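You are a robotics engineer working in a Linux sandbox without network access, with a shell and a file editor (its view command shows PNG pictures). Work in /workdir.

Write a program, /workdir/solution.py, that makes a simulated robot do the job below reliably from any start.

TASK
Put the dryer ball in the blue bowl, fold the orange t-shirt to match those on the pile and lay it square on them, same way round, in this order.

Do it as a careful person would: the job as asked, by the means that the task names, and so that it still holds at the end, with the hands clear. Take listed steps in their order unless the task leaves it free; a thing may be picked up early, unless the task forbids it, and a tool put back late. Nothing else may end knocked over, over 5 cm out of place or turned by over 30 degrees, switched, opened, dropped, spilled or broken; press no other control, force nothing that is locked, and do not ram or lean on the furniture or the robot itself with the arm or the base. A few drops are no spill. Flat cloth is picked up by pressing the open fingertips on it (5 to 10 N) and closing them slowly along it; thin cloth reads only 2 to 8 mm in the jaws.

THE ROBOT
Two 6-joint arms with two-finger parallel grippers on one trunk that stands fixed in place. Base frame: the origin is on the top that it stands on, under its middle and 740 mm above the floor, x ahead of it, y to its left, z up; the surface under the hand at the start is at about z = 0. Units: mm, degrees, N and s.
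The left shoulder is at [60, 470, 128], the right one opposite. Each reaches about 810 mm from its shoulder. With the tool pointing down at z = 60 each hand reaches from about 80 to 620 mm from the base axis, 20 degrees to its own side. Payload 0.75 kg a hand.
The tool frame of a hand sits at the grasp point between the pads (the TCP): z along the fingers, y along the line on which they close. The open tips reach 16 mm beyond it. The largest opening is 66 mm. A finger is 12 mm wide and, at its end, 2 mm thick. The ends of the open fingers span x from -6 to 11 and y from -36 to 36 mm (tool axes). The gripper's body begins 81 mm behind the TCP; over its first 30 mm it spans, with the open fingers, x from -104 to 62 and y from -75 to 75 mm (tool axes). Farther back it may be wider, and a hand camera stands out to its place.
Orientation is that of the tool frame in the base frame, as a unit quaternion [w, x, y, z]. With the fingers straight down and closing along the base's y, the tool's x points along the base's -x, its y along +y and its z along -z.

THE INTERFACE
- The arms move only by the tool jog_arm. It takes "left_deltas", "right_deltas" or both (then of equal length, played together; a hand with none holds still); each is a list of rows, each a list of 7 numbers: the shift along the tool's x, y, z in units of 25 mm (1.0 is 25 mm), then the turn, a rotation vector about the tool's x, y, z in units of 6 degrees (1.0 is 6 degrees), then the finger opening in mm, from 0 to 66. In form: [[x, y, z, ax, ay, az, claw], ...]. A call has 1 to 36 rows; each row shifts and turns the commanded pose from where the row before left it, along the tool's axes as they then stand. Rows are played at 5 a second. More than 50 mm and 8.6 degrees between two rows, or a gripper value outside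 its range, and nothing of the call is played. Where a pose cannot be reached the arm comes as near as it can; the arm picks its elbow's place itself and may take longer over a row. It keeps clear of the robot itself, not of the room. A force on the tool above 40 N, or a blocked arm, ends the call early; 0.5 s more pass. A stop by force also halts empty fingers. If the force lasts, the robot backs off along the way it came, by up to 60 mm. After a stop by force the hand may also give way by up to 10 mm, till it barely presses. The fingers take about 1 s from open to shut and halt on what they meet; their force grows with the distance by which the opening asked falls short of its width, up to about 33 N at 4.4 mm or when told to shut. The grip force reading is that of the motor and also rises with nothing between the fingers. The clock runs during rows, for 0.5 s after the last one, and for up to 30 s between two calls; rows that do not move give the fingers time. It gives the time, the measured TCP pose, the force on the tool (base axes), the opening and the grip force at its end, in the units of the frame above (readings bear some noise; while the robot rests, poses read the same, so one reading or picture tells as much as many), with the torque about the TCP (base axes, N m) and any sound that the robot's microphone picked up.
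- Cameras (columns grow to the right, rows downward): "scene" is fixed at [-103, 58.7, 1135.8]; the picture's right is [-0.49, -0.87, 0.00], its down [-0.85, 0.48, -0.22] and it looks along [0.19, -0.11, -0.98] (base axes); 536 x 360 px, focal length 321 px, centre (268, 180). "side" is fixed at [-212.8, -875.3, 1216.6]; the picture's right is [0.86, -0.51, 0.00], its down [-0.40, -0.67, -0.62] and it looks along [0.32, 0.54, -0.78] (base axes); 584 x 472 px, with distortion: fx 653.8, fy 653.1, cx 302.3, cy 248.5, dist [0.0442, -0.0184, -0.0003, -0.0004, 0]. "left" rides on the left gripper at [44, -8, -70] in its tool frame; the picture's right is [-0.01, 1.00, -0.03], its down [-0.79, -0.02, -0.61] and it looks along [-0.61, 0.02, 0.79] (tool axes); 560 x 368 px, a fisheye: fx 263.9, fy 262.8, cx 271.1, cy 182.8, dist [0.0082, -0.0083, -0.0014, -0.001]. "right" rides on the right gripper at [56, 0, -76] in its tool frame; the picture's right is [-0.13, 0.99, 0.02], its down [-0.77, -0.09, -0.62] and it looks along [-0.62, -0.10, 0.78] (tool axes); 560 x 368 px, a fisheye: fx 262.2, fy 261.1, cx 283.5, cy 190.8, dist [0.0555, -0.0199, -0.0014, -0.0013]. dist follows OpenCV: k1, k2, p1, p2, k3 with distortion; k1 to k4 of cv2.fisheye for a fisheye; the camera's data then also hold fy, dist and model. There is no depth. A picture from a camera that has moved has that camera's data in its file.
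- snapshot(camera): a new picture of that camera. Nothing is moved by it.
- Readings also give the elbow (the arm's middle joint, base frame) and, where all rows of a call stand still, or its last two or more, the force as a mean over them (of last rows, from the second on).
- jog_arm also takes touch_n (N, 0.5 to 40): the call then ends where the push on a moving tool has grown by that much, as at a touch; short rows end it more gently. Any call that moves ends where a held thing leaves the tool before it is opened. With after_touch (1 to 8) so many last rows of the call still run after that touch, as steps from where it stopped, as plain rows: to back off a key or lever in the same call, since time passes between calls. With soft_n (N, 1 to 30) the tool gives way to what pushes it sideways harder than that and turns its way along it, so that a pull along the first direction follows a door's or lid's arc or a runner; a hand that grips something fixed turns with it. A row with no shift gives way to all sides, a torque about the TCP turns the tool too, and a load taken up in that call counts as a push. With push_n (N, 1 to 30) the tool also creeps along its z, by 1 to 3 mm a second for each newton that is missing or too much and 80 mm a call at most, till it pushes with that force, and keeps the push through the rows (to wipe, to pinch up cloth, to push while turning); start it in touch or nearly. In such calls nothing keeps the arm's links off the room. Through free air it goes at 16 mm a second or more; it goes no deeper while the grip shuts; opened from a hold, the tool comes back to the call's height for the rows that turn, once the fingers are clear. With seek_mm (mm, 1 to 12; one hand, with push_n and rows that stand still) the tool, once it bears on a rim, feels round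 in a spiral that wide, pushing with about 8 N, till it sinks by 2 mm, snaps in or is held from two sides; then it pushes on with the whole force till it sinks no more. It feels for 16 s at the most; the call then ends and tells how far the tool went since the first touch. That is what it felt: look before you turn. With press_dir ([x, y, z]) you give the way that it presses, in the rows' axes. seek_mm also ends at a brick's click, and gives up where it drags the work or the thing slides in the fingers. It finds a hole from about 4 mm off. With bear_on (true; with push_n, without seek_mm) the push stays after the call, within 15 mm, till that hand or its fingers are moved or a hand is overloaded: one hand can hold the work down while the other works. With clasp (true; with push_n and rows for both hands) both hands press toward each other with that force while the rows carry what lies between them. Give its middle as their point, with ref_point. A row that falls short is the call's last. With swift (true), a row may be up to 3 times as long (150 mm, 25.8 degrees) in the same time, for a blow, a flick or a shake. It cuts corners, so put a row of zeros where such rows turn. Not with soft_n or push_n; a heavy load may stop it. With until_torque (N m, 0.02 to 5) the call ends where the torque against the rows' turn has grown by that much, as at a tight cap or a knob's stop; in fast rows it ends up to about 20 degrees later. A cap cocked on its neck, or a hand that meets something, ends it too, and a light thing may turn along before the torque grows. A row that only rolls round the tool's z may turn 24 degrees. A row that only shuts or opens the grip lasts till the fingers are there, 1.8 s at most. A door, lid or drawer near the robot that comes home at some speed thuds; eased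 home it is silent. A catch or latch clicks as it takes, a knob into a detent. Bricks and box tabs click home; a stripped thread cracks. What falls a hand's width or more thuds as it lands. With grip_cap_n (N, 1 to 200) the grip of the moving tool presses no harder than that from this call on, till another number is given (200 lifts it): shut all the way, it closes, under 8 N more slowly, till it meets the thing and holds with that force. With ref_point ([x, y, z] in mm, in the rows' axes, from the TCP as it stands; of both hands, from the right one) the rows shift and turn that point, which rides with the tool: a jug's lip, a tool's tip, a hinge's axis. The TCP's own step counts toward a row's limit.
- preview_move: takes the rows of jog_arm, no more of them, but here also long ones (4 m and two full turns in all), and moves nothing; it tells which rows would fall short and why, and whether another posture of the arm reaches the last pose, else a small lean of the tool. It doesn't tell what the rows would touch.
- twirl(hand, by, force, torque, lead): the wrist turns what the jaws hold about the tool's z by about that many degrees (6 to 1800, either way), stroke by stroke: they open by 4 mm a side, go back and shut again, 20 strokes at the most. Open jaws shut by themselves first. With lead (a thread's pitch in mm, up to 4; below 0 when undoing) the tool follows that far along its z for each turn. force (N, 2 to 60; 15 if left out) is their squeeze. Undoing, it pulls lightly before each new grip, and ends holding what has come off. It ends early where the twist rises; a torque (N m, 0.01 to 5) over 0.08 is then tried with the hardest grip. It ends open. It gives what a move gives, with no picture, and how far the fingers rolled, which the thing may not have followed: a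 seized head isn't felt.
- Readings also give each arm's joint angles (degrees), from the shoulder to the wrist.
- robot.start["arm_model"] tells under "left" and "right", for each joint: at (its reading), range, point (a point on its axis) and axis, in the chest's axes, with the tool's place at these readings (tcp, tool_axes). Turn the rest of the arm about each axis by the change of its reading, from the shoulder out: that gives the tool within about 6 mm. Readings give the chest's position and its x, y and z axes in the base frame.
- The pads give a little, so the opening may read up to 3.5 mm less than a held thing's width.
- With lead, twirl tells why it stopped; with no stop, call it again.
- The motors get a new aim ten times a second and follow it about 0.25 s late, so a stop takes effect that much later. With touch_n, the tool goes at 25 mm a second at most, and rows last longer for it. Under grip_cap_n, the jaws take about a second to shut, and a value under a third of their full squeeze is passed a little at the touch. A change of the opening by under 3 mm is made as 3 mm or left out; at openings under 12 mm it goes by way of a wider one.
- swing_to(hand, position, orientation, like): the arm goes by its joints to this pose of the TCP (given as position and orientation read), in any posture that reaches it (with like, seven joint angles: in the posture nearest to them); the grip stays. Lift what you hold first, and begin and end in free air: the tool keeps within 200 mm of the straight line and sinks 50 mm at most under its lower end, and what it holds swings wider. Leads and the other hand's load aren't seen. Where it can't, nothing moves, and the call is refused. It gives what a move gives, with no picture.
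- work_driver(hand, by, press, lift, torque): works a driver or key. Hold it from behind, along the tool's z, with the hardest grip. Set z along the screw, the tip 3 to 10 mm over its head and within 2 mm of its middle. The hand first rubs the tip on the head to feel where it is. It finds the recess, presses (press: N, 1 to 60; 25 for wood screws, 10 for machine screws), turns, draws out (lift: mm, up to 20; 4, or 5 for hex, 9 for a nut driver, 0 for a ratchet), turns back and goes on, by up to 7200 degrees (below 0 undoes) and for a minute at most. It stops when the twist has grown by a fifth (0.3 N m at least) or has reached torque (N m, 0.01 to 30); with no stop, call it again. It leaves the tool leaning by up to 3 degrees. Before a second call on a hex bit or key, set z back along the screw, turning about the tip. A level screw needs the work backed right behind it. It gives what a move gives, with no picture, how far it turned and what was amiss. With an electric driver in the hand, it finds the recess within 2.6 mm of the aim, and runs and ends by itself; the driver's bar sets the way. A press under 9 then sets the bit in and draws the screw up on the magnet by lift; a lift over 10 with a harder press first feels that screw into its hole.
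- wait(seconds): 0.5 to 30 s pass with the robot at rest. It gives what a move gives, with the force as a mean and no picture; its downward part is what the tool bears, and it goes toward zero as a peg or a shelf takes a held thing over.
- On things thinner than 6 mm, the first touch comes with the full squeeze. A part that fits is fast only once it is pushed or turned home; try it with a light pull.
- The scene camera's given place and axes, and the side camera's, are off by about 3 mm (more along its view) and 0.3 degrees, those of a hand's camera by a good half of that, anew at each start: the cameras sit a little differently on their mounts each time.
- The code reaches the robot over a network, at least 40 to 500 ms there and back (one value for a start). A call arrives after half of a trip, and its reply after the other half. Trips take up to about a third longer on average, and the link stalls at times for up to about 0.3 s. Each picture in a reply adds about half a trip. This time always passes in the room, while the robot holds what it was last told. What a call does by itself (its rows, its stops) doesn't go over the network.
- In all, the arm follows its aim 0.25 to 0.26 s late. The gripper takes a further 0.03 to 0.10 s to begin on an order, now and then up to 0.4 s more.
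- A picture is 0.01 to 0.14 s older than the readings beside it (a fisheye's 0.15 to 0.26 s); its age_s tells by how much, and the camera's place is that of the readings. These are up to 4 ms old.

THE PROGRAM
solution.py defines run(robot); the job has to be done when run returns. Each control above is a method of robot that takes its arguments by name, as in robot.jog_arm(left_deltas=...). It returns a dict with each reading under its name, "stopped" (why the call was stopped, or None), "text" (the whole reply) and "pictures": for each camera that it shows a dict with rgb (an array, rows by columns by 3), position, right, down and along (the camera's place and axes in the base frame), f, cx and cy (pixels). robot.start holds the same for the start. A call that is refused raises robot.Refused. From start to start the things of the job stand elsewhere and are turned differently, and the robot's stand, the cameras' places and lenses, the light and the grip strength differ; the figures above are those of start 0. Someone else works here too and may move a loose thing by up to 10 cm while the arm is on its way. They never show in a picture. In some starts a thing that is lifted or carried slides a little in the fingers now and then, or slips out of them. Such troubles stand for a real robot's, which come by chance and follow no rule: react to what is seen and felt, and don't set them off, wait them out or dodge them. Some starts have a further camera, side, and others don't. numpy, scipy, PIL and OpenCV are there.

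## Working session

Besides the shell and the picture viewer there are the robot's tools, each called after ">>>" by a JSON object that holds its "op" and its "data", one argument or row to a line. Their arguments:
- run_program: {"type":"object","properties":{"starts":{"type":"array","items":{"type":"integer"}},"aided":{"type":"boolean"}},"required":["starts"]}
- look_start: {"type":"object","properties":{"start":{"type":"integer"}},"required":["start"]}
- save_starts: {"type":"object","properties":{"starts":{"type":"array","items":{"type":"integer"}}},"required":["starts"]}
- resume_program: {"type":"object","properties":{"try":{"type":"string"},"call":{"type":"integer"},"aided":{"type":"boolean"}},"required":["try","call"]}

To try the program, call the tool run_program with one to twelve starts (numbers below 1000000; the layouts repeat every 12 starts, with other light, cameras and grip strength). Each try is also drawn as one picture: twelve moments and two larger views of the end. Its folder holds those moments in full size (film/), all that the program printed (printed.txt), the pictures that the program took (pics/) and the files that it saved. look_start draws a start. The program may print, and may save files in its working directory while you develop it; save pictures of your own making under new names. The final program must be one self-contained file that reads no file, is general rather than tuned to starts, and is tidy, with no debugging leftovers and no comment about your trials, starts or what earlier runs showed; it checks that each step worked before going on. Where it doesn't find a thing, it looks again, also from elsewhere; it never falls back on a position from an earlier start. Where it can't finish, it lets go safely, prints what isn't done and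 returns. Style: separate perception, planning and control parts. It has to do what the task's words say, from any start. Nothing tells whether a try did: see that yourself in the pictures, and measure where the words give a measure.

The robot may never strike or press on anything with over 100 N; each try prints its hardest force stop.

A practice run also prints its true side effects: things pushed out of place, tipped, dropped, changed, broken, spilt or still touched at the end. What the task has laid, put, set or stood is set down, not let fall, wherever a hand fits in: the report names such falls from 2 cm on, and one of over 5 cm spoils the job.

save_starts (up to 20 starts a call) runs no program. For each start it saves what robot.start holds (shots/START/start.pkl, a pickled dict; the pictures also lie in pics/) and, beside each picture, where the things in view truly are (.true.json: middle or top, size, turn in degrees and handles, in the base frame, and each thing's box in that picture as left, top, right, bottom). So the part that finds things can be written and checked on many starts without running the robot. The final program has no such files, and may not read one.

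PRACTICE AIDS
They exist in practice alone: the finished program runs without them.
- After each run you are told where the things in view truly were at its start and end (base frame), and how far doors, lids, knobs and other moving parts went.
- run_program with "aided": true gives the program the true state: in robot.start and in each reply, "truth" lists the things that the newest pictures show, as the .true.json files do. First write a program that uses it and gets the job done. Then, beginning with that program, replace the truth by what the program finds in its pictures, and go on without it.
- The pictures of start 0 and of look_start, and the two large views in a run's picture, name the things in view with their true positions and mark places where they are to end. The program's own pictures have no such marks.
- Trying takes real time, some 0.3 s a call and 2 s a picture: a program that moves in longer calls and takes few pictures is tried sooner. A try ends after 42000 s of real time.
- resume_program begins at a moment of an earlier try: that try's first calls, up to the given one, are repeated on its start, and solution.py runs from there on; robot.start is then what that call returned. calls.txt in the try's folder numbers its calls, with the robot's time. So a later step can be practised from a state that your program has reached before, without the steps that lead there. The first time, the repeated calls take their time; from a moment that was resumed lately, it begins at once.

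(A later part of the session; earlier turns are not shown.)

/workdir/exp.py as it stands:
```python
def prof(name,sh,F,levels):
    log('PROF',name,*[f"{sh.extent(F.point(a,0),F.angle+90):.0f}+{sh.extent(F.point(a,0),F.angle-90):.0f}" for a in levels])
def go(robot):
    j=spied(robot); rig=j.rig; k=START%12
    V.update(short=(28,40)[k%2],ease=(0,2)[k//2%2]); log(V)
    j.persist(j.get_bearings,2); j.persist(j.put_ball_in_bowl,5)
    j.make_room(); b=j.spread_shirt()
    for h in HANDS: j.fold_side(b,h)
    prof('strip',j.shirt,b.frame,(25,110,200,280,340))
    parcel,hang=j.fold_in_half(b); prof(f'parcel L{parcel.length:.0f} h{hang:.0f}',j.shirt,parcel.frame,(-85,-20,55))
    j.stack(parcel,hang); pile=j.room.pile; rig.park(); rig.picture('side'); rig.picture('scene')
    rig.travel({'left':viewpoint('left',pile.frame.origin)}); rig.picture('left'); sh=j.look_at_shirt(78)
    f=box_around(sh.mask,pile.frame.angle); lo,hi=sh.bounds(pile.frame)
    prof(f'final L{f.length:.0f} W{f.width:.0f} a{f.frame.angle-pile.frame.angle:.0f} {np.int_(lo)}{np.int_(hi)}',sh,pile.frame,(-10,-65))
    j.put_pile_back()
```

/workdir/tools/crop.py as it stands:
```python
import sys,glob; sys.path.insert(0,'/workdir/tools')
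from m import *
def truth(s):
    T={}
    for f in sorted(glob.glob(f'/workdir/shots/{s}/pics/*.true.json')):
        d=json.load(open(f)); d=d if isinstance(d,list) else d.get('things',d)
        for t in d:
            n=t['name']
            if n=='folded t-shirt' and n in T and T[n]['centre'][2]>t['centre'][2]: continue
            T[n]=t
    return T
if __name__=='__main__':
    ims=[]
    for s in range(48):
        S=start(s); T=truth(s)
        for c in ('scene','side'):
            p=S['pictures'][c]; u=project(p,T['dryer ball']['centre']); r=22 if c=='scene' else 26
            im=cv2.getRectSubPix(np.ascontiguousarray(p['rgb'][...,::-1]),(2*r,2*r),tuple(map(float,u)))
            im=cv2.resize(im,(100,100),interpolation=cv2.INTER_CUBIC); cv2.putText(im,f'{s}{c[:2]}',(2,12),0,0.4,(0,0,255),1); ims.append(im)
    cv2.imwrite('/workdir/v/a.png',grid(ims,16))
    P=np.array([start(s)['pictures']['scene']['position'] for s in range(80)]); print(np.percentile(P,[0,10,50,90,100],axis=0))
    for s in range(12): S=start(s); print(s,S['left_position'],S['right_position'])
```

```bash
cd /workdir && cat src/2_perception.py
```

```text
# ======================================================================================
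# Perception
# ======================================================================================

CELL = 2.0
GRID_ORIGIN = np.array([-240.0, -620.0])
GRID = GRID_ORIGIN + CELL * np.moveaxis(np.indices((430, 620)), 0, -1)
CLOTH_LEVEL, PARCEL_LEVEL, BOWL_RIM, PILE_TOP = 4.0, 14.0, 40.0, 60.0

Outline = namedtuple("Outline", "points normals")
Body = namedtuple("Body", "frame width match")


def sampled(image, pixels):
    pixels = pixels.astype(np.float32)
    return cv2.remap(image, pixels[..., 0], pixels[..., 1], cv2.INTER_LINEAR)


def level_points(xs, ys, z):
    x, y = np.meshgrid(xs, ys, indexing="ij")
    return np.dstack([x, y, np.full(x.shape, z)]).astype(float)


def balanced(picture):
    """The image relative to the table's colour: that of the pale, grey spots between the arms."""
    pixels = picture.project(level_points(range(-150, 440, 10), range(-520, 520, 10), 0))
    colours = sampled(picture.rgb, pixels)[picture.shows(pixels)]
    colours = colours[np.ptp(colours, axis=1) < 0.3 * colours.max(axis=1)]
    if len(colours) < 10:
        return picture.rgb / 190
    light = colours.sum(axis=1)
    return picture.rgb / np.median(colours[light > 0.7 * np.percentile(light, 97)], axis=0)


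def from_above(picture, z):
    """The picture redrawn on the grid for things at height z, and the cells that it shows."""
    pixels = picture.project(np.dstack([GRID, np.full(GRID.shape[:2], z)]))
    return sampled(balanced(picture), pixels), picture.shows(pixels)


def pale(colours, least):
    return (colours.min(axis=-1) > least) & (np.ptp(colours, axis=-1) < 0.22 * colours.max(axis=-1))


def deep_blue(colours):
    red, green, blue = np.moveaxis(colours, -1, 0)
    return (blue > 1.35 * red + 0.05) & (blue > 1.2 * green) & (blue > 0.35)


def teal(colours):
    red, green, blue = np.moveaxis(colours, -1, 0)
    return (green > 1.3 * red + 0.05) & (blue > 1.2 * red) & (blue < 1.3 * green)


def orange(colours):
    """Where the colours are at least half way from the table's to the shirt's."""
    red, green, blue = np.moveaxis(colours, -1, 0)
    warmth = (red - blue) / (red + 0.05)
    core = (warmth > 0.33) & (red > 1.1 * green) & (red > 0.6)
    level = np.median(warmth[core]) if core.sum() > 50 else 0.6
    return (warmth > 0.5 * level) & (red > green) & (red > 0.25)


def largest(mask):
    labels, count = ndimage.label(mask)
    return labels == 1 + np.argmax(np.bincount(labels.ravel())[1:]) if count else mask


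def border(mask, smoothing=1.5):
    """The outer border of a mask's largest part as (row, column), with its outward normals."""
    contours, _ = cv2.findContours(mask.astype(np.uint8), cv2.RETR_EXTERNAL, cv2.CHAIN_APPROX_NONE)
    cells = max(contours, key=cv2.contourArea)[:, 0, ::-1].astype(float)
    tangents = ndimage.gaussian_filter1d(cells, 2.5 * smoothing, axis=0, order=1, mode="wrap")
    normals = tangents[:, ::-1] * [1, -1]
    normals /= np.maximum(np.linalg.norm(normals, axis=1, keepdims=True), 1e-9)
    cells = ndimage.gaussian_filter1d(cells, smoothing, axis=0, mode="wrap")
    return Outline(cells + 0.5 * normals, normals)


def outline_of(mask):
    cells, normals = border(mask)
    return Outline(GRID_ORIGIN + CELL * cells, normals)


def area(mask):
    return mask.sum() * CELL**2


def whole_patch(mask, seen, least_area):
    """The largest patch of a mask with its holes filled, unless it is small or partly unseen."""
    patch = ndimage.binary_fill_holes(largest(ndimage.binary_opening(mask & seen, iterations=2)))
    cut_off = (ndimage.binary_dilation(patch, iterations=2) & ~seen).any()
    return None if cut_off or area(patch) < least_area else patch


def box_around(mask, toward):
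    """The rectangle that a mask's straight edges follow, its length roughly toward a bearing."""
    points, normals = outline_of(mask)
    facing = np.degrees(np.arctan2(normals[:, 1], normals[:, 0]))
    angle = cv2.minAreaRect(points.astype(np.float32))[2]
    for _ in range(3):
        misses = wrapped(facing - angle, 90)
        angle += np.average(misses, weights=np.exp(-(misses / 14) ** 2))
    frame = Frame((0, 0), toward + wrapped(angle - toward, 90))
    low, high = np.percentile(frame.to_local(points), [2, 98], axis=0)
    return Box(Frame(frame.to_world((low + high) / 2), frame.angle), *(high - low))


def ball_rims(picture, image, centres, radius, step):
    """The image's values, every step degrees, round the outlines of balls at these centres."""
    sight = centres - picture.position
    first = np.cross(sight, [0.0, 1.0, 0.0])
    first, second = (v / np.linalg.norm(v, axis=1, keepdims=True)
                     for v in (first, np.cross(sight, first)))
    cos, sin = heading(np.arange(0, 360, step))[..., None]
    spokes = cos * first[:, None] + sin * second[:, None]
    return sampled(image, picture.project(centres[:, None] + radius * spokes))


def contrast(first, second):
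    """The squared difference between colours, in which tint counts for more than brightness."""
    step = first - second
    return np.sum(step**2, axis=-1) + 12 * (step[..., 0] - step[..., 2]) ** 2


def roundness(picture, colours, centres, radius, band, step):
    """The share of each ball's outline that shows as an edge between pale colours."""
    inner, rim, outer, beyond = (ball_rims(picture, colours, centres, radius + offset, step)
                                 for offset in (-band, 0, band, 13))
    across = contrast(inner, outer)
    along = contrast(np.roll(rim, 1, axis=1), np.roll(rim, -1, axis=1))
    along *= (2.5 * band / (radius * np.radians(step))) ** 2
    edges = (across - along) / (across + along + 0.025**2)
    return np.mean(edges * (pale(inner, 0.45) & pale(outer, 0.35) & pale(beyond, 0.4)), axis=1)


def fit_ball(picture, colours, rough):
    band = max(2.0, 1.3 * np.linalg.norm(rough - picture.position) / picture.focal[0])
    near, fits = np.arange(-8, 8.1, 1.0), []
    for radius in np.arange(23.0, 31.0):
        centres = level_points(rough[0] + near, rough[1] + near, radius).reshape(-1, 3)
        scores = roundness(picture, colours, centres, radius, band, 7.5)
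        fits.append((scores.max(), Round(centres[np.argmax(scores), :2], radius)))
    return max(fits, key=lambda fit: fit[0])


def find_ball(picture, expected=None):
    """The ball on the open table. Where it is expected, a fainter outline will do."""
    colours = cv2.GaussianBlur(balanced(picture), (0, 0), 1.0)
    centres = level_points(range(-160, 480, 5), range(-560, 560, 5), 26).reshape(-1, 3)
    centres = centres[(np.abs(centres[:, 1]) < 380) | (centres[:, 0] > 160)]
    centres = centres[np.linalg.norm(centres[:, :2], axis=1) > TRUNK_RADIUS + 20]
    plain = pale(colours, 0.7).astype(np.float32)
    centres = centres[ball_rims(picture, plain, centres, 10, 45).mean(axis=1) > 0.8]
    if not len(centres):
        return None
    centres, fits = centres[np.argsort(-roundness(picture, colours, centres, 26, 3.5, 15))], []
    while len(centres) and len(fits) < 7:
        fits.append(fit_ball(picture, colours, centres[0]))
        centres = centres[np.linalg.norm(centres - centres[0], axis=1) > 11]
    score, ball = max(fits, key=lambda fit: fit[0])
    log("   ball", round(float(score), 2), ball.centre); find_ball.fits = fits
    likely = expected is not None and np.linalg.norm(ball.centre - expected) < 35
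    return ball if score > (0.22 if likely else 0.42) else None


def glimpse(picture, colour, z):
    """The middle of the largest patch of a colour, even if the picture shows only part of it."""
    colours, seen = from_above(picture, z)
    patch = largest(ndimage.binary_opening(colour(colours) & seen, iterations=2))
    return GRID[patch].mean(axis=0) if area(patch) > 1500 else None


def find_bowl(picture):
    colours, seen = from_above(picture, BOWL_RIM)
    patch = whole_patch(deep_blue(colours), seen, 4000)
    if patch is None:
        return None
    centre, radius = cv2.minEnclosingCircle(outline_of(patch).points.astype(np.float32))
    hull = cv2.contourArea(cv2.convexHull(GRID[patch].astype(np.float32)))
    return Round(np.array(centre), radius) if hull > 0.75 * np.pi * radius**2 else None


def ball_in_bowl(picture):
    """Whether the bowl holds the ball; None if the picture does not show the bowl."""
    bowl = find_bowl(picture)
    if bowl is None:
        return None
    inside = pale(from_above(picture, BOWL_RIM)[0], 0.7) & (bowl.distance(GRID) < -6)
    return area(ndimage.binary_opening(inside, iterations=3)) > 800


def find_pile(picture):
    """The pile's top shirt, with its frame pointing from the collar to the fold."""
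    colours, seen = from_above(picture, PILE_TOP)
    stack = whole_patch(teal(colours), seen, 30000)
    if stack is None:
        return None
    light = colours[..., 1]
    top = whole_patch(stack & (light > 0.75 * np.median(light[stack])), seen, 28000)
    if top is None or area(top & pale(colours, 0.7)) < 500:
        return None
    toward_print = GRID[top & pale(colours, 0.7)].mean(axis=0) - GRID[top].mean(axis=0)
    pile = box_around(top, bearing(toward_print))
    return pile if area(top) > 0.87 * pile.length * pile.width else None


def find_front_edge(picture):
    """A frame on the table's front edge, pointing outward."""
    colours = balanced(picture)
    distances, angles = np.arange(380, 600, 2), np.arange(-10, 10.1, 0.5)
    votes = np.zeros((len(angles), len(distances)))
    for row, angle in zip(votes, angles):
        points = level_points(distances, range(-500, 500, 8), 0)
        points[..., :2] = Frame((0, 0), angle).to_world(points[..., :2])
        pixels = picture.project(points)
        strip, seen = sampled(colours, pixels), picture.shows(pixels)
        step = np.abs(strip[6:] - strip[:-6]).max(axis=2)
        valid = seen[6:] & seen[:-6] & pale(strip[:-6], 0.7)
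        row[3:-3] = (np.tanh(step / 0.1) * valid).sum(axis=1) / (valid.sum(axis=1) + 30)
    votes = ndimage.gaussian_filter(votes, 1.0)
    angle, distance = np.unravel_index(np.argmax(votes), votes.shape)
    edge = Frame(distances[distance] * heading(angles[angle]), angles[angle])
    log("   edge", round(votes.max(), 2))
    return edge if votes.max() > 0.35 else None


class Shirt:
    """The orange shirt from above. Later pictures fill in what the earlier ones do not show."""

    def __init__(self, pictures, z=CLOTH_LEVEL):
        cloth, white, known = np.zeros((3, *GRID.shape[:2]), bool)
        near = (np.abs(GRID[..., 1]) < 590) & (GRID[..., 0] > -150)
        for picture in pictures:
            colours, seen = from_above(picture, z)
            fresh = seen & (colours.max(axis=2) > 0.45) & ~ndimage.binary_erosion(known, iterations=2)
            cloth |= fresh & orange(colours * near[..., None])
            white |= fresh & pale(colours, 0.85)
            known |= fresh
        cloth = largest(ndimage.binary_opening(cloth))
        self.mask = ndimage.binary_fill_holes(cloth)
        self.area = area(self.mask)
        self.printed = self.mask & white
        self.outline = outline_of(self.mask) if self.mask.any() else None
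        unknown = ndimage.binary_opening(~known & ~self.mask, iterations=8)
        self.cut_off = GRID[self.mask & ndimage.binary_dilation(unknown, iterations=3)]

    def extent(self, point, direction):
        """How far the cloth goes from a point on it toward a bearing."""
        line = point[:2] + np.outer(np.arange(600), heading(direction))
        covered = ndimage.map_coordinates(self.mask, ((line - GRID_ORIGIN) / CELL).T, order=0)
        return float(np.argmin(covered))

    def half_width(self, frame, along, side):
        return self.extent(frame.point(along, 0), frame.angle + 90 * side)

    def bounds(self, frame):
        """The lowest and the highest coordinates of the cloth in a frame."""
        points = frame.to_local(self.outline.points)
        return points.min(axis=0), points.max(axis=0)


def has_moved(picture, colour, z, mask):
    """Whether a thing's colour shows well outside the cells that it covered."""
    colours, seen = from_above(picture, z)
    distance = CELL * ndimage.distance_transform_edt(~mask)
    patch = largest(ndimage.binary_opening(colour(colours * (distance < 110)[..., None]) & seen))
    return area(patch & (distance > 12)) > 1000


def shirt_edge_rays(picture):
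    """Rays of a hand camera to where the shirt borders on the bare table."""
    colours = cv2.GaussianBlur(balanced(picture), (0, 0), 1.0)
    cloth = ndimage.binary_opening(orange(colours), iterations=2)
    table = pale(colours, 0.55) & ~cloth
    edge = cloth & ~ndimage.binary_erosion(cloth, border_value=1)
    edge &= ndimage.binary_dilation(ndimage.binary_erosion(table, iterations=2), iterations=5)
    pixels = np.argwhere(edge)[::3, ::-1]
    return picture.rays(pixels) if len(pixels) else np.zeros((0, 3))


def fit_body(outline, widths=(265, 345), length=200):
    """The hem and the two sides next to it: a frame at the hem's middle, toward the neck."""
    steps = np.linalg.norm(outline.points - np.roll(outline.points, 1, axis=0), axis=1)
    best = None
    for angle in np.arange(0.0, 360.0, 1.0):
        frame = Frame((0, 0), angle)
        along, across = frame.to_local(outline.points).T
        facing = frame.turned_in(outline.normals)
        hem = (facing[:, 0] < -0.85) & (along < along.min() + 40)
        if hem.sum() < 20:
            continue
        start = np.median(along[hem])
        beside = along < start + length
        sides = [beside & (sign * facing[:, 1] > 0.85) for sign in (1, -1)]
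        if min(side.sum() for side in sides) < 15:
            continue
        left, right = (np.median(across[side]) for side in sides)
        if not widths[0] < left - right < widths[1]:
            continue
        stray = beside & ((across > left + 20) | (across < right - 20))
        misses = np.select([hem, *sides], [along - start, across - left, across - right], 1e3)
        matched = steps @ np.where(stray, -1.0, 1 / (1 + (misses / 10) ** 2))
        match = matched / (left - right + 2 * length)
        if best is None or match > best.match:
            best = Body(Frame(frame.point(start, (left + right) / 2), angle), left - right, match)
    return best


def find_sleeves(outline):
    """Frames at the two cuffs of a heap, pointing out of the sleeves.

    A dropped shirt fans out between two straight flanks, and each of them ends in a sleeve.
    """
    def flank_length(angle):
        out = outline.points @ heading(angle)
        return np.sum((out > out.max() - 12) & (outline.normals @ heading(angle) > 0.9))

    lengths = {angle: flank_length(angle) for angle in range(0, 360, 4)}
    flanks = max(((angle, (angle + spread) % 360) for angle in lengths for spread in range(96, 144, 4)),
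                 key=lambda pair: lengths[pair[0]] * lengths[pair[1]])
    cuffs = []
    for angle, sign in zip(flanks, (1, -1)):
        frame = Frame((0, 0), angle - 90 * sign)
        along, out = (frame.to_local(outline.points) * [1, sign]).T
        end = along[out > out.max() - 32].max()
        cuffs.append(Frame(frame.point(end, sign * (out.max() - 23)), frame.angle))
    return cuffs


def find_corner(shirt, hem, direction):
    """A frame on the hem's corner that lies farthest in a direction, pointing out of the cloth."""
    points = shirt.outline.points[hem.to_local(shirt.outline.points)[:, 0] < 110]
    corner = points[np.argmax(points @ direction)]
    cloth = GRID[shirt.mask & (np.linalg.norm(GRID - corner, axis=-1) < 45)]
    return Frame(corner, bearing(corner - cloth.mean(axis=0)))


def lies_spread(shirt, body):
    """Whether the shirt lies flat and face down, at full length, with its hem toward the robot."""
    flat = body.match > 0.78 and shirt.area > 1.2 * body.width**2
    return flat and abs(body.frame.angle) < 15 and area(shirt.printed) < 800


def flares(shirt, body, side):
    """Whether the hem's corner lies outside the fold on one side of the shirt."""
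    frame = body.frame
    corner = find_corner(shirt, frame, side * frame.across - 0.35 * frame.along)
    return side * frame.to_local(corner.origin)[1] > shirt.half_width(frame, 200, side) + 22


class Calibration:
    """Running estimate of how an arm's true place differs from its readings."""

    def __init__(self, hand):
        self.hand = hand
        self.offsets = np.zeros(9)
        spread = np.r_[np.radians([0.6, 0.5, 0.7, 2.0, 2.0, 2.0]), 7.0, 7.0, 7.0]
        self.information = np.diag(spread**-2.0)

    def error(self, tip, turn):
        """The turn about the origin and the shift that lead from a reading to the true pose."""
        return (Posture(self.hand, tip, turn).twists() @ self.offsets).reshape(2, 3)

    def corrected(self, tip, turn, sign=1):
        """The true pose for a pose as read; with sign -1, the reading for a true pose."""
        spin, shift = sign * self.error(tip, turn)
        return tip + shift + np.cross(spin, tip), Rotation.from_rotvec(spin) * turn

    def observe_height(self, tip, turn, z, spread=1.5):
        """Take in that the fingertips, read at this pose, are truly at height z."""
        slope = np.r_[np.cross(tip, UP), UP] @ Posture(self.hand, tip, turn).twists()
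        self.information += np.outer(slope, slope) / spread**2
        miss = z - tip[2] - slope @ self.offsets
        self.offsets += np.linalg.solve(self.information, slope * miss / spread**2)

    def observe_outline(self, tip, turn, eye, rays, outline, z=CLOTH_LEVEL, spread=2.5):
        """Take in that rays of the hand camera, as read, truly end on a known outline."""
        twists = Posture(self.hand, tip, turn).twists()
        tree = cKDTree(outline.points)
        rays = rays[rays[:, 2] < -0.45]
        if len(rays) < 20:
            return
        offsets = self.offsets
        for tolerance in (25, 18, 12, 8, 6, 5, 5):
            spin, shift = np.split(twists @ offsets, 2)
            origin, turned = eye + shift + np.cross(spin, eye), Rotation.from_rotvec(spin).apply(rays)
            ranges = (z - origin[2]) / turned[:, 2]
            points = origin + turned * ranges[:, None]
            gaps, nearest = tree.query(points[:, :2])
            normals = outline.normals[nearest]
            misses = np.sum((points[:, :2] - outline.points[nearest]) * normals, axis=1)
            slant = -np.sum(normals * turned[:, :2], axis=1) / turned[:, 2]
            pull = np.column_stack([normals, slant])
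            slopes = np.hstack([np.cross(points, pull), pull]) @ twists
            # Points within a few cm of each other share their error, so they count as one.
            crowd = cKDTree(points).query_ball_point(points, 25.0, return_length=True)
            weights = 1 / (crowd * spread**2 * (1 + 4 * slant**2) * (1 + (gaps / tolerance) ** 2) ** 2)
            gained = slopes.T @ (weights[:, None] * slopes)
            offsets = offsets - np.linalg.solve(
                self.information + gained,
                slopes.T @ (weights * misses) + self.information @ (offsets - self.offsets))
        log("   cal", self.hand, round(np.median(gaps), 1), np.degrees(offsets[:6]), offsets[6:])
        if np.median(gaps) < 5:
            self.offsets, self.information = offsets, self.information + gained
```

```bash
cd /workdir && tools/pr 033; cat tools/end.py; cat tools/tr.py; cat tools/ed.py; ls runs | tail -30
```

```text
216 strip 76+101 80+97 84+91 84+85 84+85 parcel L229 h182 90+90 94+92 91+94 final L216 W192 a6 [-111 -113][107 91] 83+108 72+113
217 strip 79+77 83+77 85+80 83+81 81+81 parcel L233 h172 84+87 86+83 78+83 final L211 W175 a3 [-77 -90][133 89] 80+87 55+6
218 strip 84+79 85+78 86+84 83+86 81+86 parcel L227 h180 90+91 89+90 87+88 final L222 W189 a7 [ -98 -104][124 98] 86+103 73+80
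219 strip 97+87 100+89 99+84 96+81 91+79 parcel L230 h172 93+91 94+93 93+94 final L222 W196 a2 [-111 -96][116 101] 102+95 96+94
220 strip 77+93 80+87 80+84 79+82 78+81 parcel L235 h186 86+86 93+91 85+89 final L219 W190 a2 [-101 -95][120 95] 96+96 66+93
221 strip 71+83 79+84 82+81 78+81 79+82 parcel L233 h173 83+82 82+85 83+84 final L218 W166 a9 [-93 -94][125 96] 79+85 59+90
222 strip 74+80 78+79 81+78 81+80 78+83 parcel L224 h177 84+79 85+85 84+81 final L207 W176 a5 [-103 -90][112 92] 82+91 68+85
223 strip 70+83 74+79 75+83 75+82 76+81 parcel L229 h170 82+79 84+81 84+81 final L213 W172 a3 [-123 -86][90 88] 87+86 77+82
224 strip 72+91 75+90 78+87 77+78 77+72 parcel L235 h189 86+87 90+90 84+85 final L227 W173 a5 [-107 -91][124 92] 87+88 67+73
225
226 strip 78+75 84+79 84+83 82+81 80+79 parcel L220 h176 84+82 82+82 80+78 final L210 W174 a6 [-104 -85][107 96] 88+79 78+85
227 strip 63+110 78+103 85+96 89+87 88+81 parcel L237 h178 91+93 90+91 83+88 final L217 W190 a3 [-111 -95][104 97] 90+96 81+95
"""end.py run[:starts] [size] [cols]: last left-hand top view and last side crop"""
from sd import *
import json
W=int(sys.argv[2]) if len(sys.argv)>2 else 300; ims=[]
for d in dirs(sys.argv[1]):
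    if 'final' not in open(d+'/log.txt').read(): continue
    f=sorted(glob.glob(d+'/pics/*left.png'))[-1]; p=load(f)
    t=top(p,80,0,560,0,560,2,False).astype(int); m=(t[...,2]-t[...,0]>50); c=np.argwhere(m).mean(0); x,y=560-2*c[0],560-2*c[1]
    t=cv2.resize(top(p,80,x-160,x+160,y-160,y+160,1,False),(W,W)); cv2.putText(t,d.split('start')[-1],(2,12),0,0.45,(0,0,255),1)
    ims+=[t,crop(sorted(glob.glob(d+'/pics/*side.png'))[-1],W,65)]
cv2.imwrite('/workdir/v/a.png',grid(ims,int(sys.argv[3]) if len(sys.argv)>3 else 6))
"""tr.py run[:starts] size: scene views around the transfer (parcel, lifted, laid, released) + side before release"""
from mm import *
import re
W=int(sys.argv[2]); ims=[]
def around(f,z):
    p=load(f); t=top(p,z,0,560,-250,560,2,False).astype(int); c=np.argwhere(t[...,2]-t[...,0]>50).mean(0); x,y=560-2*c[0],560-2*c[1]
    return cv2.resize(top(p,z,x-150,x+150,y-150,y+150,1,False),(W,W))
for d in dirs(sys.argv[1]):
    L=open(d+'/log.txt').read().split('\n'); n=0; marks={}
    for l in L:
        if l.startswith('   truth'): n+=1
        for k in ('parcel','lifted','excess'):
            if l.startswith(k): marks[k]=n
    if 'excess' not in marks: continue
    fs=sorted(glob.glob(d+'/pics/*scene.png')); e=marks['excess']
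    sides=sorted(glob.glob(d+'/pics/*side.png'))
    after=[f for f in fs if f[-13:-10]>sides[-1][-12:-9]][0]
    r=[around(fs[marks['parcel']],14),around(fs[marks['lifted']],150),around(fs[e],78),around(after,78)]
    from sd import crop
    r.append(crop(sides[-2],W,65))
    cv2.putText(r[0],d.split('start')[-1],(2,12),0,0.45,(0,0,255),1); ims+=r
cv2.imwrite('/workdir/v/a.png',grid(ims,5))
import os
F={'g':'1_geometry','q':'2_perception','p':'3_planning','c':'4_control','t':'5_task','x':'x_debug'}
def path(k): return '/workdir/exp.py' if k=='e' else f'/workdir/src/{F[k]}.py'
def sub(k,a,b,c=1):
    p=path(k); s=open(p).read(); assert a in s,(p,a); open(p,'w').write(s.replace(a,b,c))
def between(k,a,b,new):
    p=path(k); s=open(p).read(); i=s.index(a); j=s.index(b,i+1) if b else len(s); open(p,'w').write(s[:i]+new+s[j:])
031_start210
031_start211
031_start212
031_start213
031_start214
031_start215
032_start216
032_start217
032_start218
032_start219
032_start220
032_start221
032_start222
032_start223
032_start224
032_start225
032_start226
032_start227
033_start216
033_start217
033_start218
033_start219
033_start220
033_start221
033_start222
033_start223
033_start224
033_start225
033_start226
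033_start227
```

```bash
cd /workdir/tools && rm -f ../v/a.png && python end.py 033 280 6 && grep -h "truth" ../runs/033_start219/log.txt | tail -3; grep -h "truth" ../runs/033_start222/log.txt | tail -3
```

```text
   truth 185 [[173, 195, 81], [143, 271, 74], [263, 210, 79], [215, 283, 74]] neck [159.0, 204.0, 60.0] open 0.26 top 109.0 box [[147, 299], [167, 150], [365, 177], [324, 348]]
   truth 193 [[172, 202, 75], [141, 271, 61], [262, 210, 79], [215, 283, 75]] neck [154.0, 204.0, 60.0] open 0.27 top 94.0 box [[131, 311], [160, 147], [365, 177], [324, 348]]
   truth 197 [[172, 202, 75], [141, 271, 61], [262, 210, 79], [215, 283, 75]] neck [154.0, 204.0, 60.0] open 0.27 top 94.0 box [[131, 311], [160, 147], [365, 177], [324, 348]]
   truth 222 [[253, 222, 67], [259, 252, 65], [332, 239, 75], [324, 287, 71]] neck [236.0, 260.0, 57.0] open 0.23 top 97.0 box [[231, 305], [247, 169], [431, 179], [418, 341]]
   truth 226 [[253, 222, 67], [259, 252, 65], [332, 239, 75], [324, 287, 71]] neck [236.0, 260.0, 57.0] open 0.23 top 97.0 box [[231, 305], [247, 169], [431, 179], [418, 341]]
   truth 238 [[253, 298, 67], [251, 327, 64], [324, 336, 75], [304, 379, 71]] neck [227.0, 329.0, 57.0] open 0.24 top 97.0 box [[209, 371], [262, 244], [437, 305], [380, 457]]
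```

View /workdir/v/a.png

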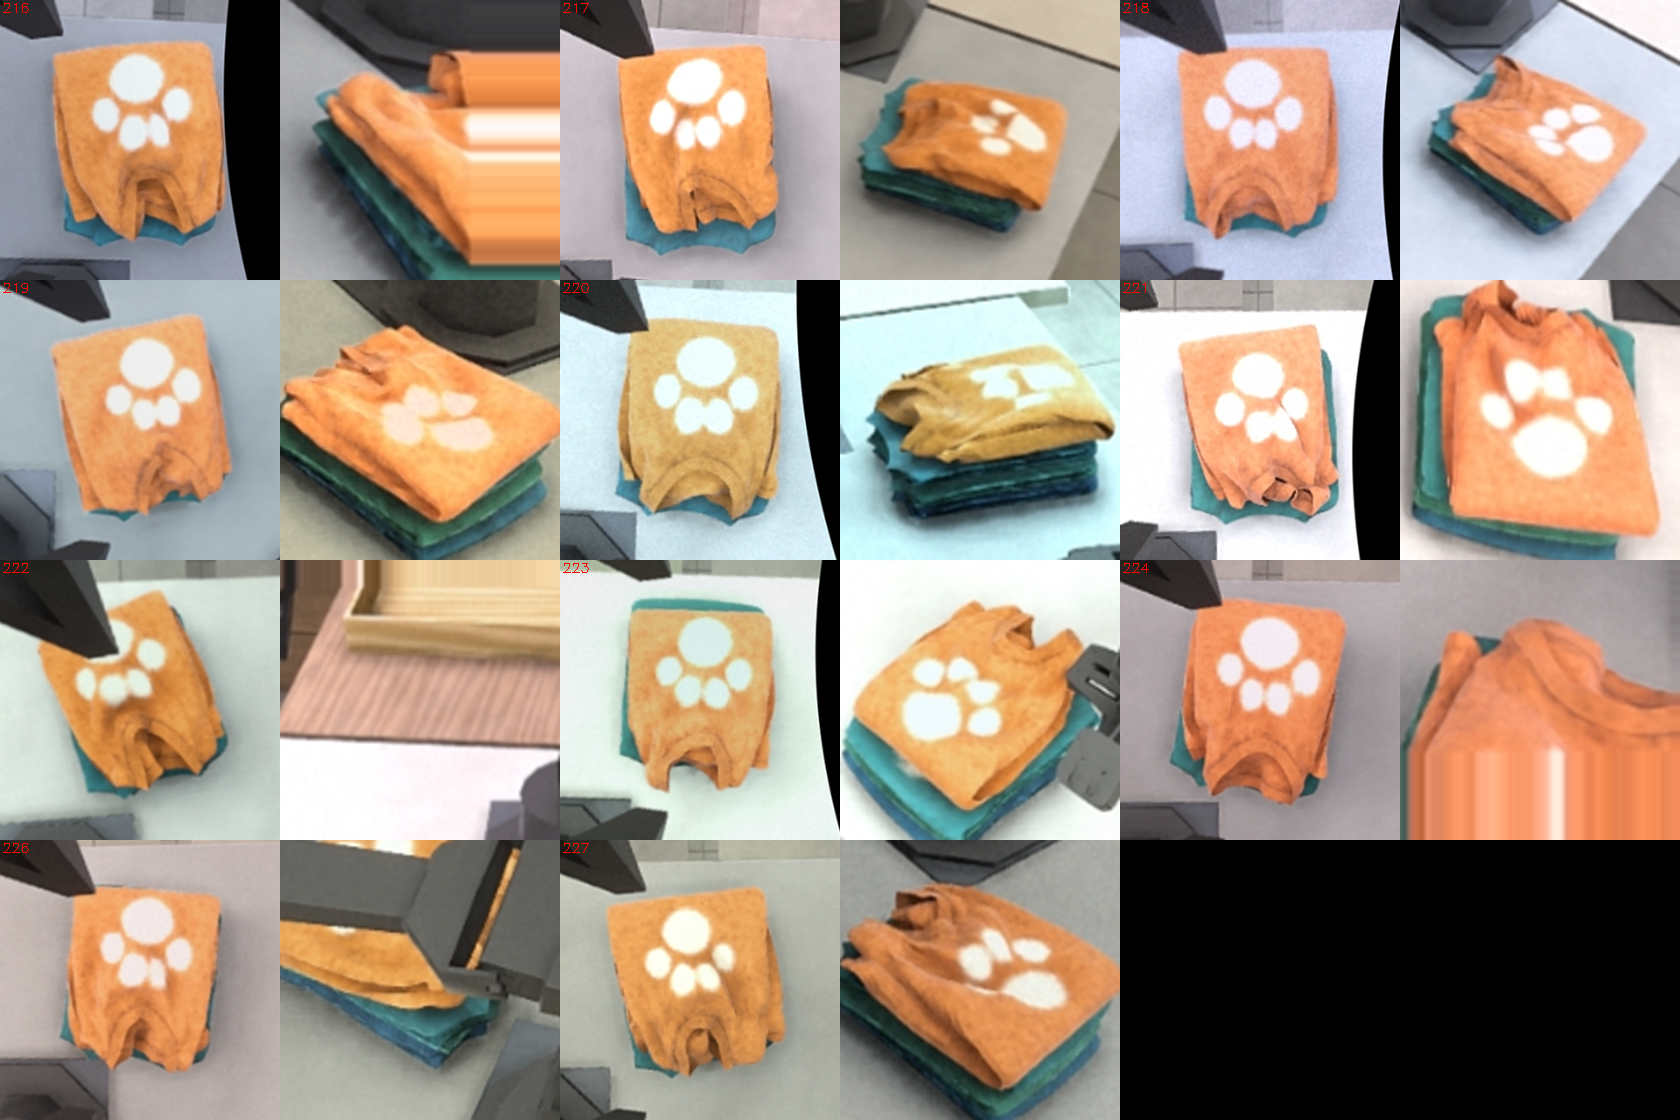

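```bash
cd /workdir && grep -n "parcel\|shift\|slide \|lifted\|excess" runs/033_start222/log.txt | cut -c1-200; awk '/^shift/{n=NR} {a[NR]=$0} /^excess/{for(i=n-3;i<=NR;i++)print a[i]; e=NR} e&&NR>e&&NR<e+6{print}' runs/033_start222/log.txt | grep -v truth | cut -c1-220; cat tools/lg; cat /tmp/t/pl.py | head -50
```

```text
181:parcel Box(frame=F([327.9 -12.5],-4.2), length=np.float64(224.2457870006462), width=np.float64(170.81530855965246)) hang 177.40076659672735 collar [446.2 -14.7   0. ]
182:PROF parcel L224 h177 84+79 85+85 84+81
185:slide -90.0 38 102.41318806063589
201:shift -88.40789250645022 -90.0
202:slide -98.40789250645022 40 95.0818618635992
220:shift -96.20398750991322 -98.40789250645022
221:slide -106.20398750991322 40 87.92539116404055
240:shift -104.06330921745226 -106.20398750991322
241:slide -104.06330921745226 36 91.43652787000906
243:[202 313s/998] lift_parcel/take l[395 51 63] e[-3 -1 9] F[1 0 3] w38.6 L15 | r[392 -83 59] e[3 0 5] F[1 1 4] w39.0 L13
250:[209 322s/1119] lift_parcel/carry l[270 54 177] e[-4 -3 -1] F[ 8 -8 -2] w7.0 L56 | r[265 -66 173] e[ 0 3 -4] F[6 9 1] w7.2 L54
252:lifted 38.65538652745188
255:excess [ 20.9 -52.1] 36
284:shift -11.728095477973682 0
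[199 309s/994] bring_pile_in_reach/slide_pile l[337 500 191] e[-3 0 -7] F[ 1 0 -4] w65.9 L3
found the pile Box(frame=F([320.5 250.9],-2.3), length=np.float64(213.76960986453355), width=np.float64(176.3870889227428))
shift -104.06330921745226 -106.20398750991322
slide -104.06330921745226 36 91.43652787000906
[202 313s/998] lift_parcel/take l[395 51 63] e[-3 -1 9] F[1 0 3] w38.6 L15 | r[392 -83 59] e[3 0 5] F[1 1 4] w39.0 L13
   cal left 2.2 [-0.3 -0.3 -0.2  1.5  0.8  2.7] [-2.6  2.7  6.6]
   cal right 6.7 [ 0.3 -0.3 -0.5 -0.3 -0.9 -1.9] [-4.   3.7  6.5]
[206 315s/1012] pinch/press l[399 50 7] e[-1 -3 10] F[ 1 -1 4] w38.6 L16 | r[390 -82 6] e[5 1 9] F[ 1 1 12] w39.3 L13
[207 316s/1023] pinch/press l[400 50 6] e[-1 -3 15] F[ 0 2 14] w39.0 L16
[208 318s/1069] take/pinch l[406 25 7] e[ 7 -4 21] F[ 5 -2 14] w8.0 L25 | r[398 -56 7] e[11 3 14] F[ 4 3 13] w8.6 L22
[209 322s/1119] lift_parcel/carry l[270 54 177] e[-4 -3 -1] F[ 8 -8 -2] w7.0 L56 | r[265 -66 173] e[ 0 3 -4] F[6 9 1] w7.2 L54
lifted 38.65538652745188
[211 330s/1238] stack/carry l[292 310 88] e[-2 -5 3] F[ 7 -3 -1] w7.0 L41 | r[289 191 82] e[ 0 2 -3] F[ 5 11 3] w7.2 L36
excess [ 20.9 -52.1] 36
[213 331s/1275] go/stack l[257 313 82] e[ 0 -4 4] F[ 6 -4 -1] w7.0 L40 | r[264 191 75] e[11 1 -3] F[ 8 18 4] w7.4 L36
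[215 333s/1317] go/stack l[257 313 82] e[ 0 -4 3] F[ 7 -3 -2] w7.0 L40 | r[264 191 75] e[11 1 -2] F[ 7 18 5] w7.4 L36
[216 333s/1338] stack/lay l[256 312 82] e[-1 -3 4] F[ 6 -3 -1] w7.0 L40 | r[264 192 75] e[10 1 -2] F[ 8 18 5] w7.4 L36
[218 335s/1364] lay/let_go l[256 314 81] e[-2 -2 3] F[ 6 0 -1] w24.1 L40 | r[262 190 71] e[ 8 -1 -6] F[5 9 1] w23.4 L36
#!/bin/sh
# lg run_start [tail lines]
grep -v '^  File\|^    \|Traceback\|cal \|/park' /workdir/runs/$1/log.txt | tail -n ${2:-20} | cut -c1-${3:-180}
import sys; sys.path[:0]=['/workdir','/workdir/tools']
from crop import *
from fake import Fake
import solution as S, time, pickle
S.log=lambda *a:0
EDGE=[(480,-2.5),(452,-6),(468,2),(462,5),(470,-2.5),(468,0),(472,-3.5),(490,-1),(456,-2.5),(458,1),(460,.5),(462,1)]
class Sh(S.Shirt):
    def __init__(s,F,poly):
        m=np.zeros(S.GRID.shape[:2],np.uint8); cv2.fillPoly(m,[np.int32((F.to_world(poly)-S.GRID_ORIGIN)/2)[:,::-1]],1); s.mask=m>0; s.outline=S.outline_of(s.mask)
FULL=np.r_[S.SHIRT_SHAPE,S.SHIRT_SHAPE[::-1]*[1,-1]]; rect=lambda a,b,w:np.array([(a,w),(b,w),(b,-w),(a,-w)],float)
ALL=[]
for k in range(13):
    T=truth(k)
    if k==12: EDGE.append((462,5)); T={'enamel bowl':dict(centre=[384.,-358]),'folded t-shirt':dict(centre=[243.,160],yaw=106)}
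    room=S.Room(S.Frame((EDGE[k][0],0),EDGE[k][1]),S.Round(np.array(T['enamel bowl']['centre'][:2]),60),S.Box(S.Frame(T['folded t-shirt']['centre'],T['folded t-shirt']['yaw']-90),214,177))
    rig=S.Rig(Fake(k,[])); rig.park(); out=[]
    def go(name,H):
        try:
            g=H.grips
            rig.travel({h:x[0] for h,x in g.items()}); L=lambda:[int(np.degrees(np.arccos(min(1,-rig.arms[h].command[1].as_matrix()[2,2])))) for h in S.HANDS]; a=L()
            if 0: a+=[int(np.degrees((rig.arms[h].command[1]*g[h][0].turn.inv()).magnitude())) for h in S.HANDS]+[int(x[0].opening) for x in g.values()]
            rig.move(g)
            for h in g:
                r=[S.Posture(h,*c[0]).roll for c in rig._legs(h,g[h][-1:]+H.paths[h])]
                if np.abs(np.diff(r)).max()>170: out.append(f'WRAP {h} {np.int_(r)}')
            rig.move(H.paths)
            out.append(f'{name}{a}{L()}'.replace(' ','')); rig.let_go(g); rig.park()
        except S.Setback as e: out.append(f'{name} FAIL {e}')
    d0=room.slide_for_room(); home=room.pile; out.append(f'crowd {room.crowding(room.folding_place()):.0f} d0={d0}'); room=S.Room(room.edge,room.bowl,S.slid(home,0,d0)); pl=room.folding_place(); 0
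    sh=Sh(S.Frame((400,0),180),rect(0,290,157)); go('s2',S.spreading(sh,S.fit_body(sh.outline),room))
    sh=Sh(pl,FULL)
    for h in S.HANDS: go('f',S.sleeve_fold(sh,S.Body(pl,312,1),h,room))
    fl=np.array([(0,0),(0,95),(30,140),(120,90),(415,90)],float); sh=Sh(pl,np.r_[fl,fl[::-1]*[1,-1]])
    for h in S.HANDS: go('c',S.corner_fold(sh,S.Body(pl,312,1),h))
    sh=Sh(pl,rect(0,415,92)); H=S.drawing_in(sh,S.box_around(sh.mask,0)); P=S.half_fold(H.grips,S.Frame(pl.point(320,0),pl.angle)); go('h',H._replace(paths={h:H.paths[h]+P[h] for h in P}))
    sh=Sh(pl,rect(115,345,90)); hang=165; parcel=S.box_around(sh.mask,0); R=rig.arms['right'].command_for
    S.log=lambda *a:out.append(np.round(a[1:])); d=S.slide_for_reach(room.pile,d0,parcel,hang,R); S.log=lambda *a:0; pile=S.slid(room.pile,d0,d)
    for p,a,b in ((home,0,d0),(room.pile,d0,d),(pile,d,0)):
        if a!=b: w=S.sliding(p,a,b); out.append(int(w[0].opening)); rig.travel({'left':w[0]}); rig.move({'left':w}); rig.park()
    H=S.lifting(sh,parcel,hang); by=S.reach_beyond(pile,parcel,hang,R); P=S.stacking({h:p[-1] for h,p in H.paths.items()},parcel,hang,pile,by)
    Q=S.squaring({h:p[-1] for h,p in P.items()},Sh(pile.frame,rect(-80,150,90)),parcel,pile,by)
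    go('t',H._replace(paths={h:H.paths[h]+P[h]+Q[h] for h in P}))
    print(k,pl,pile.frame,*out)
```

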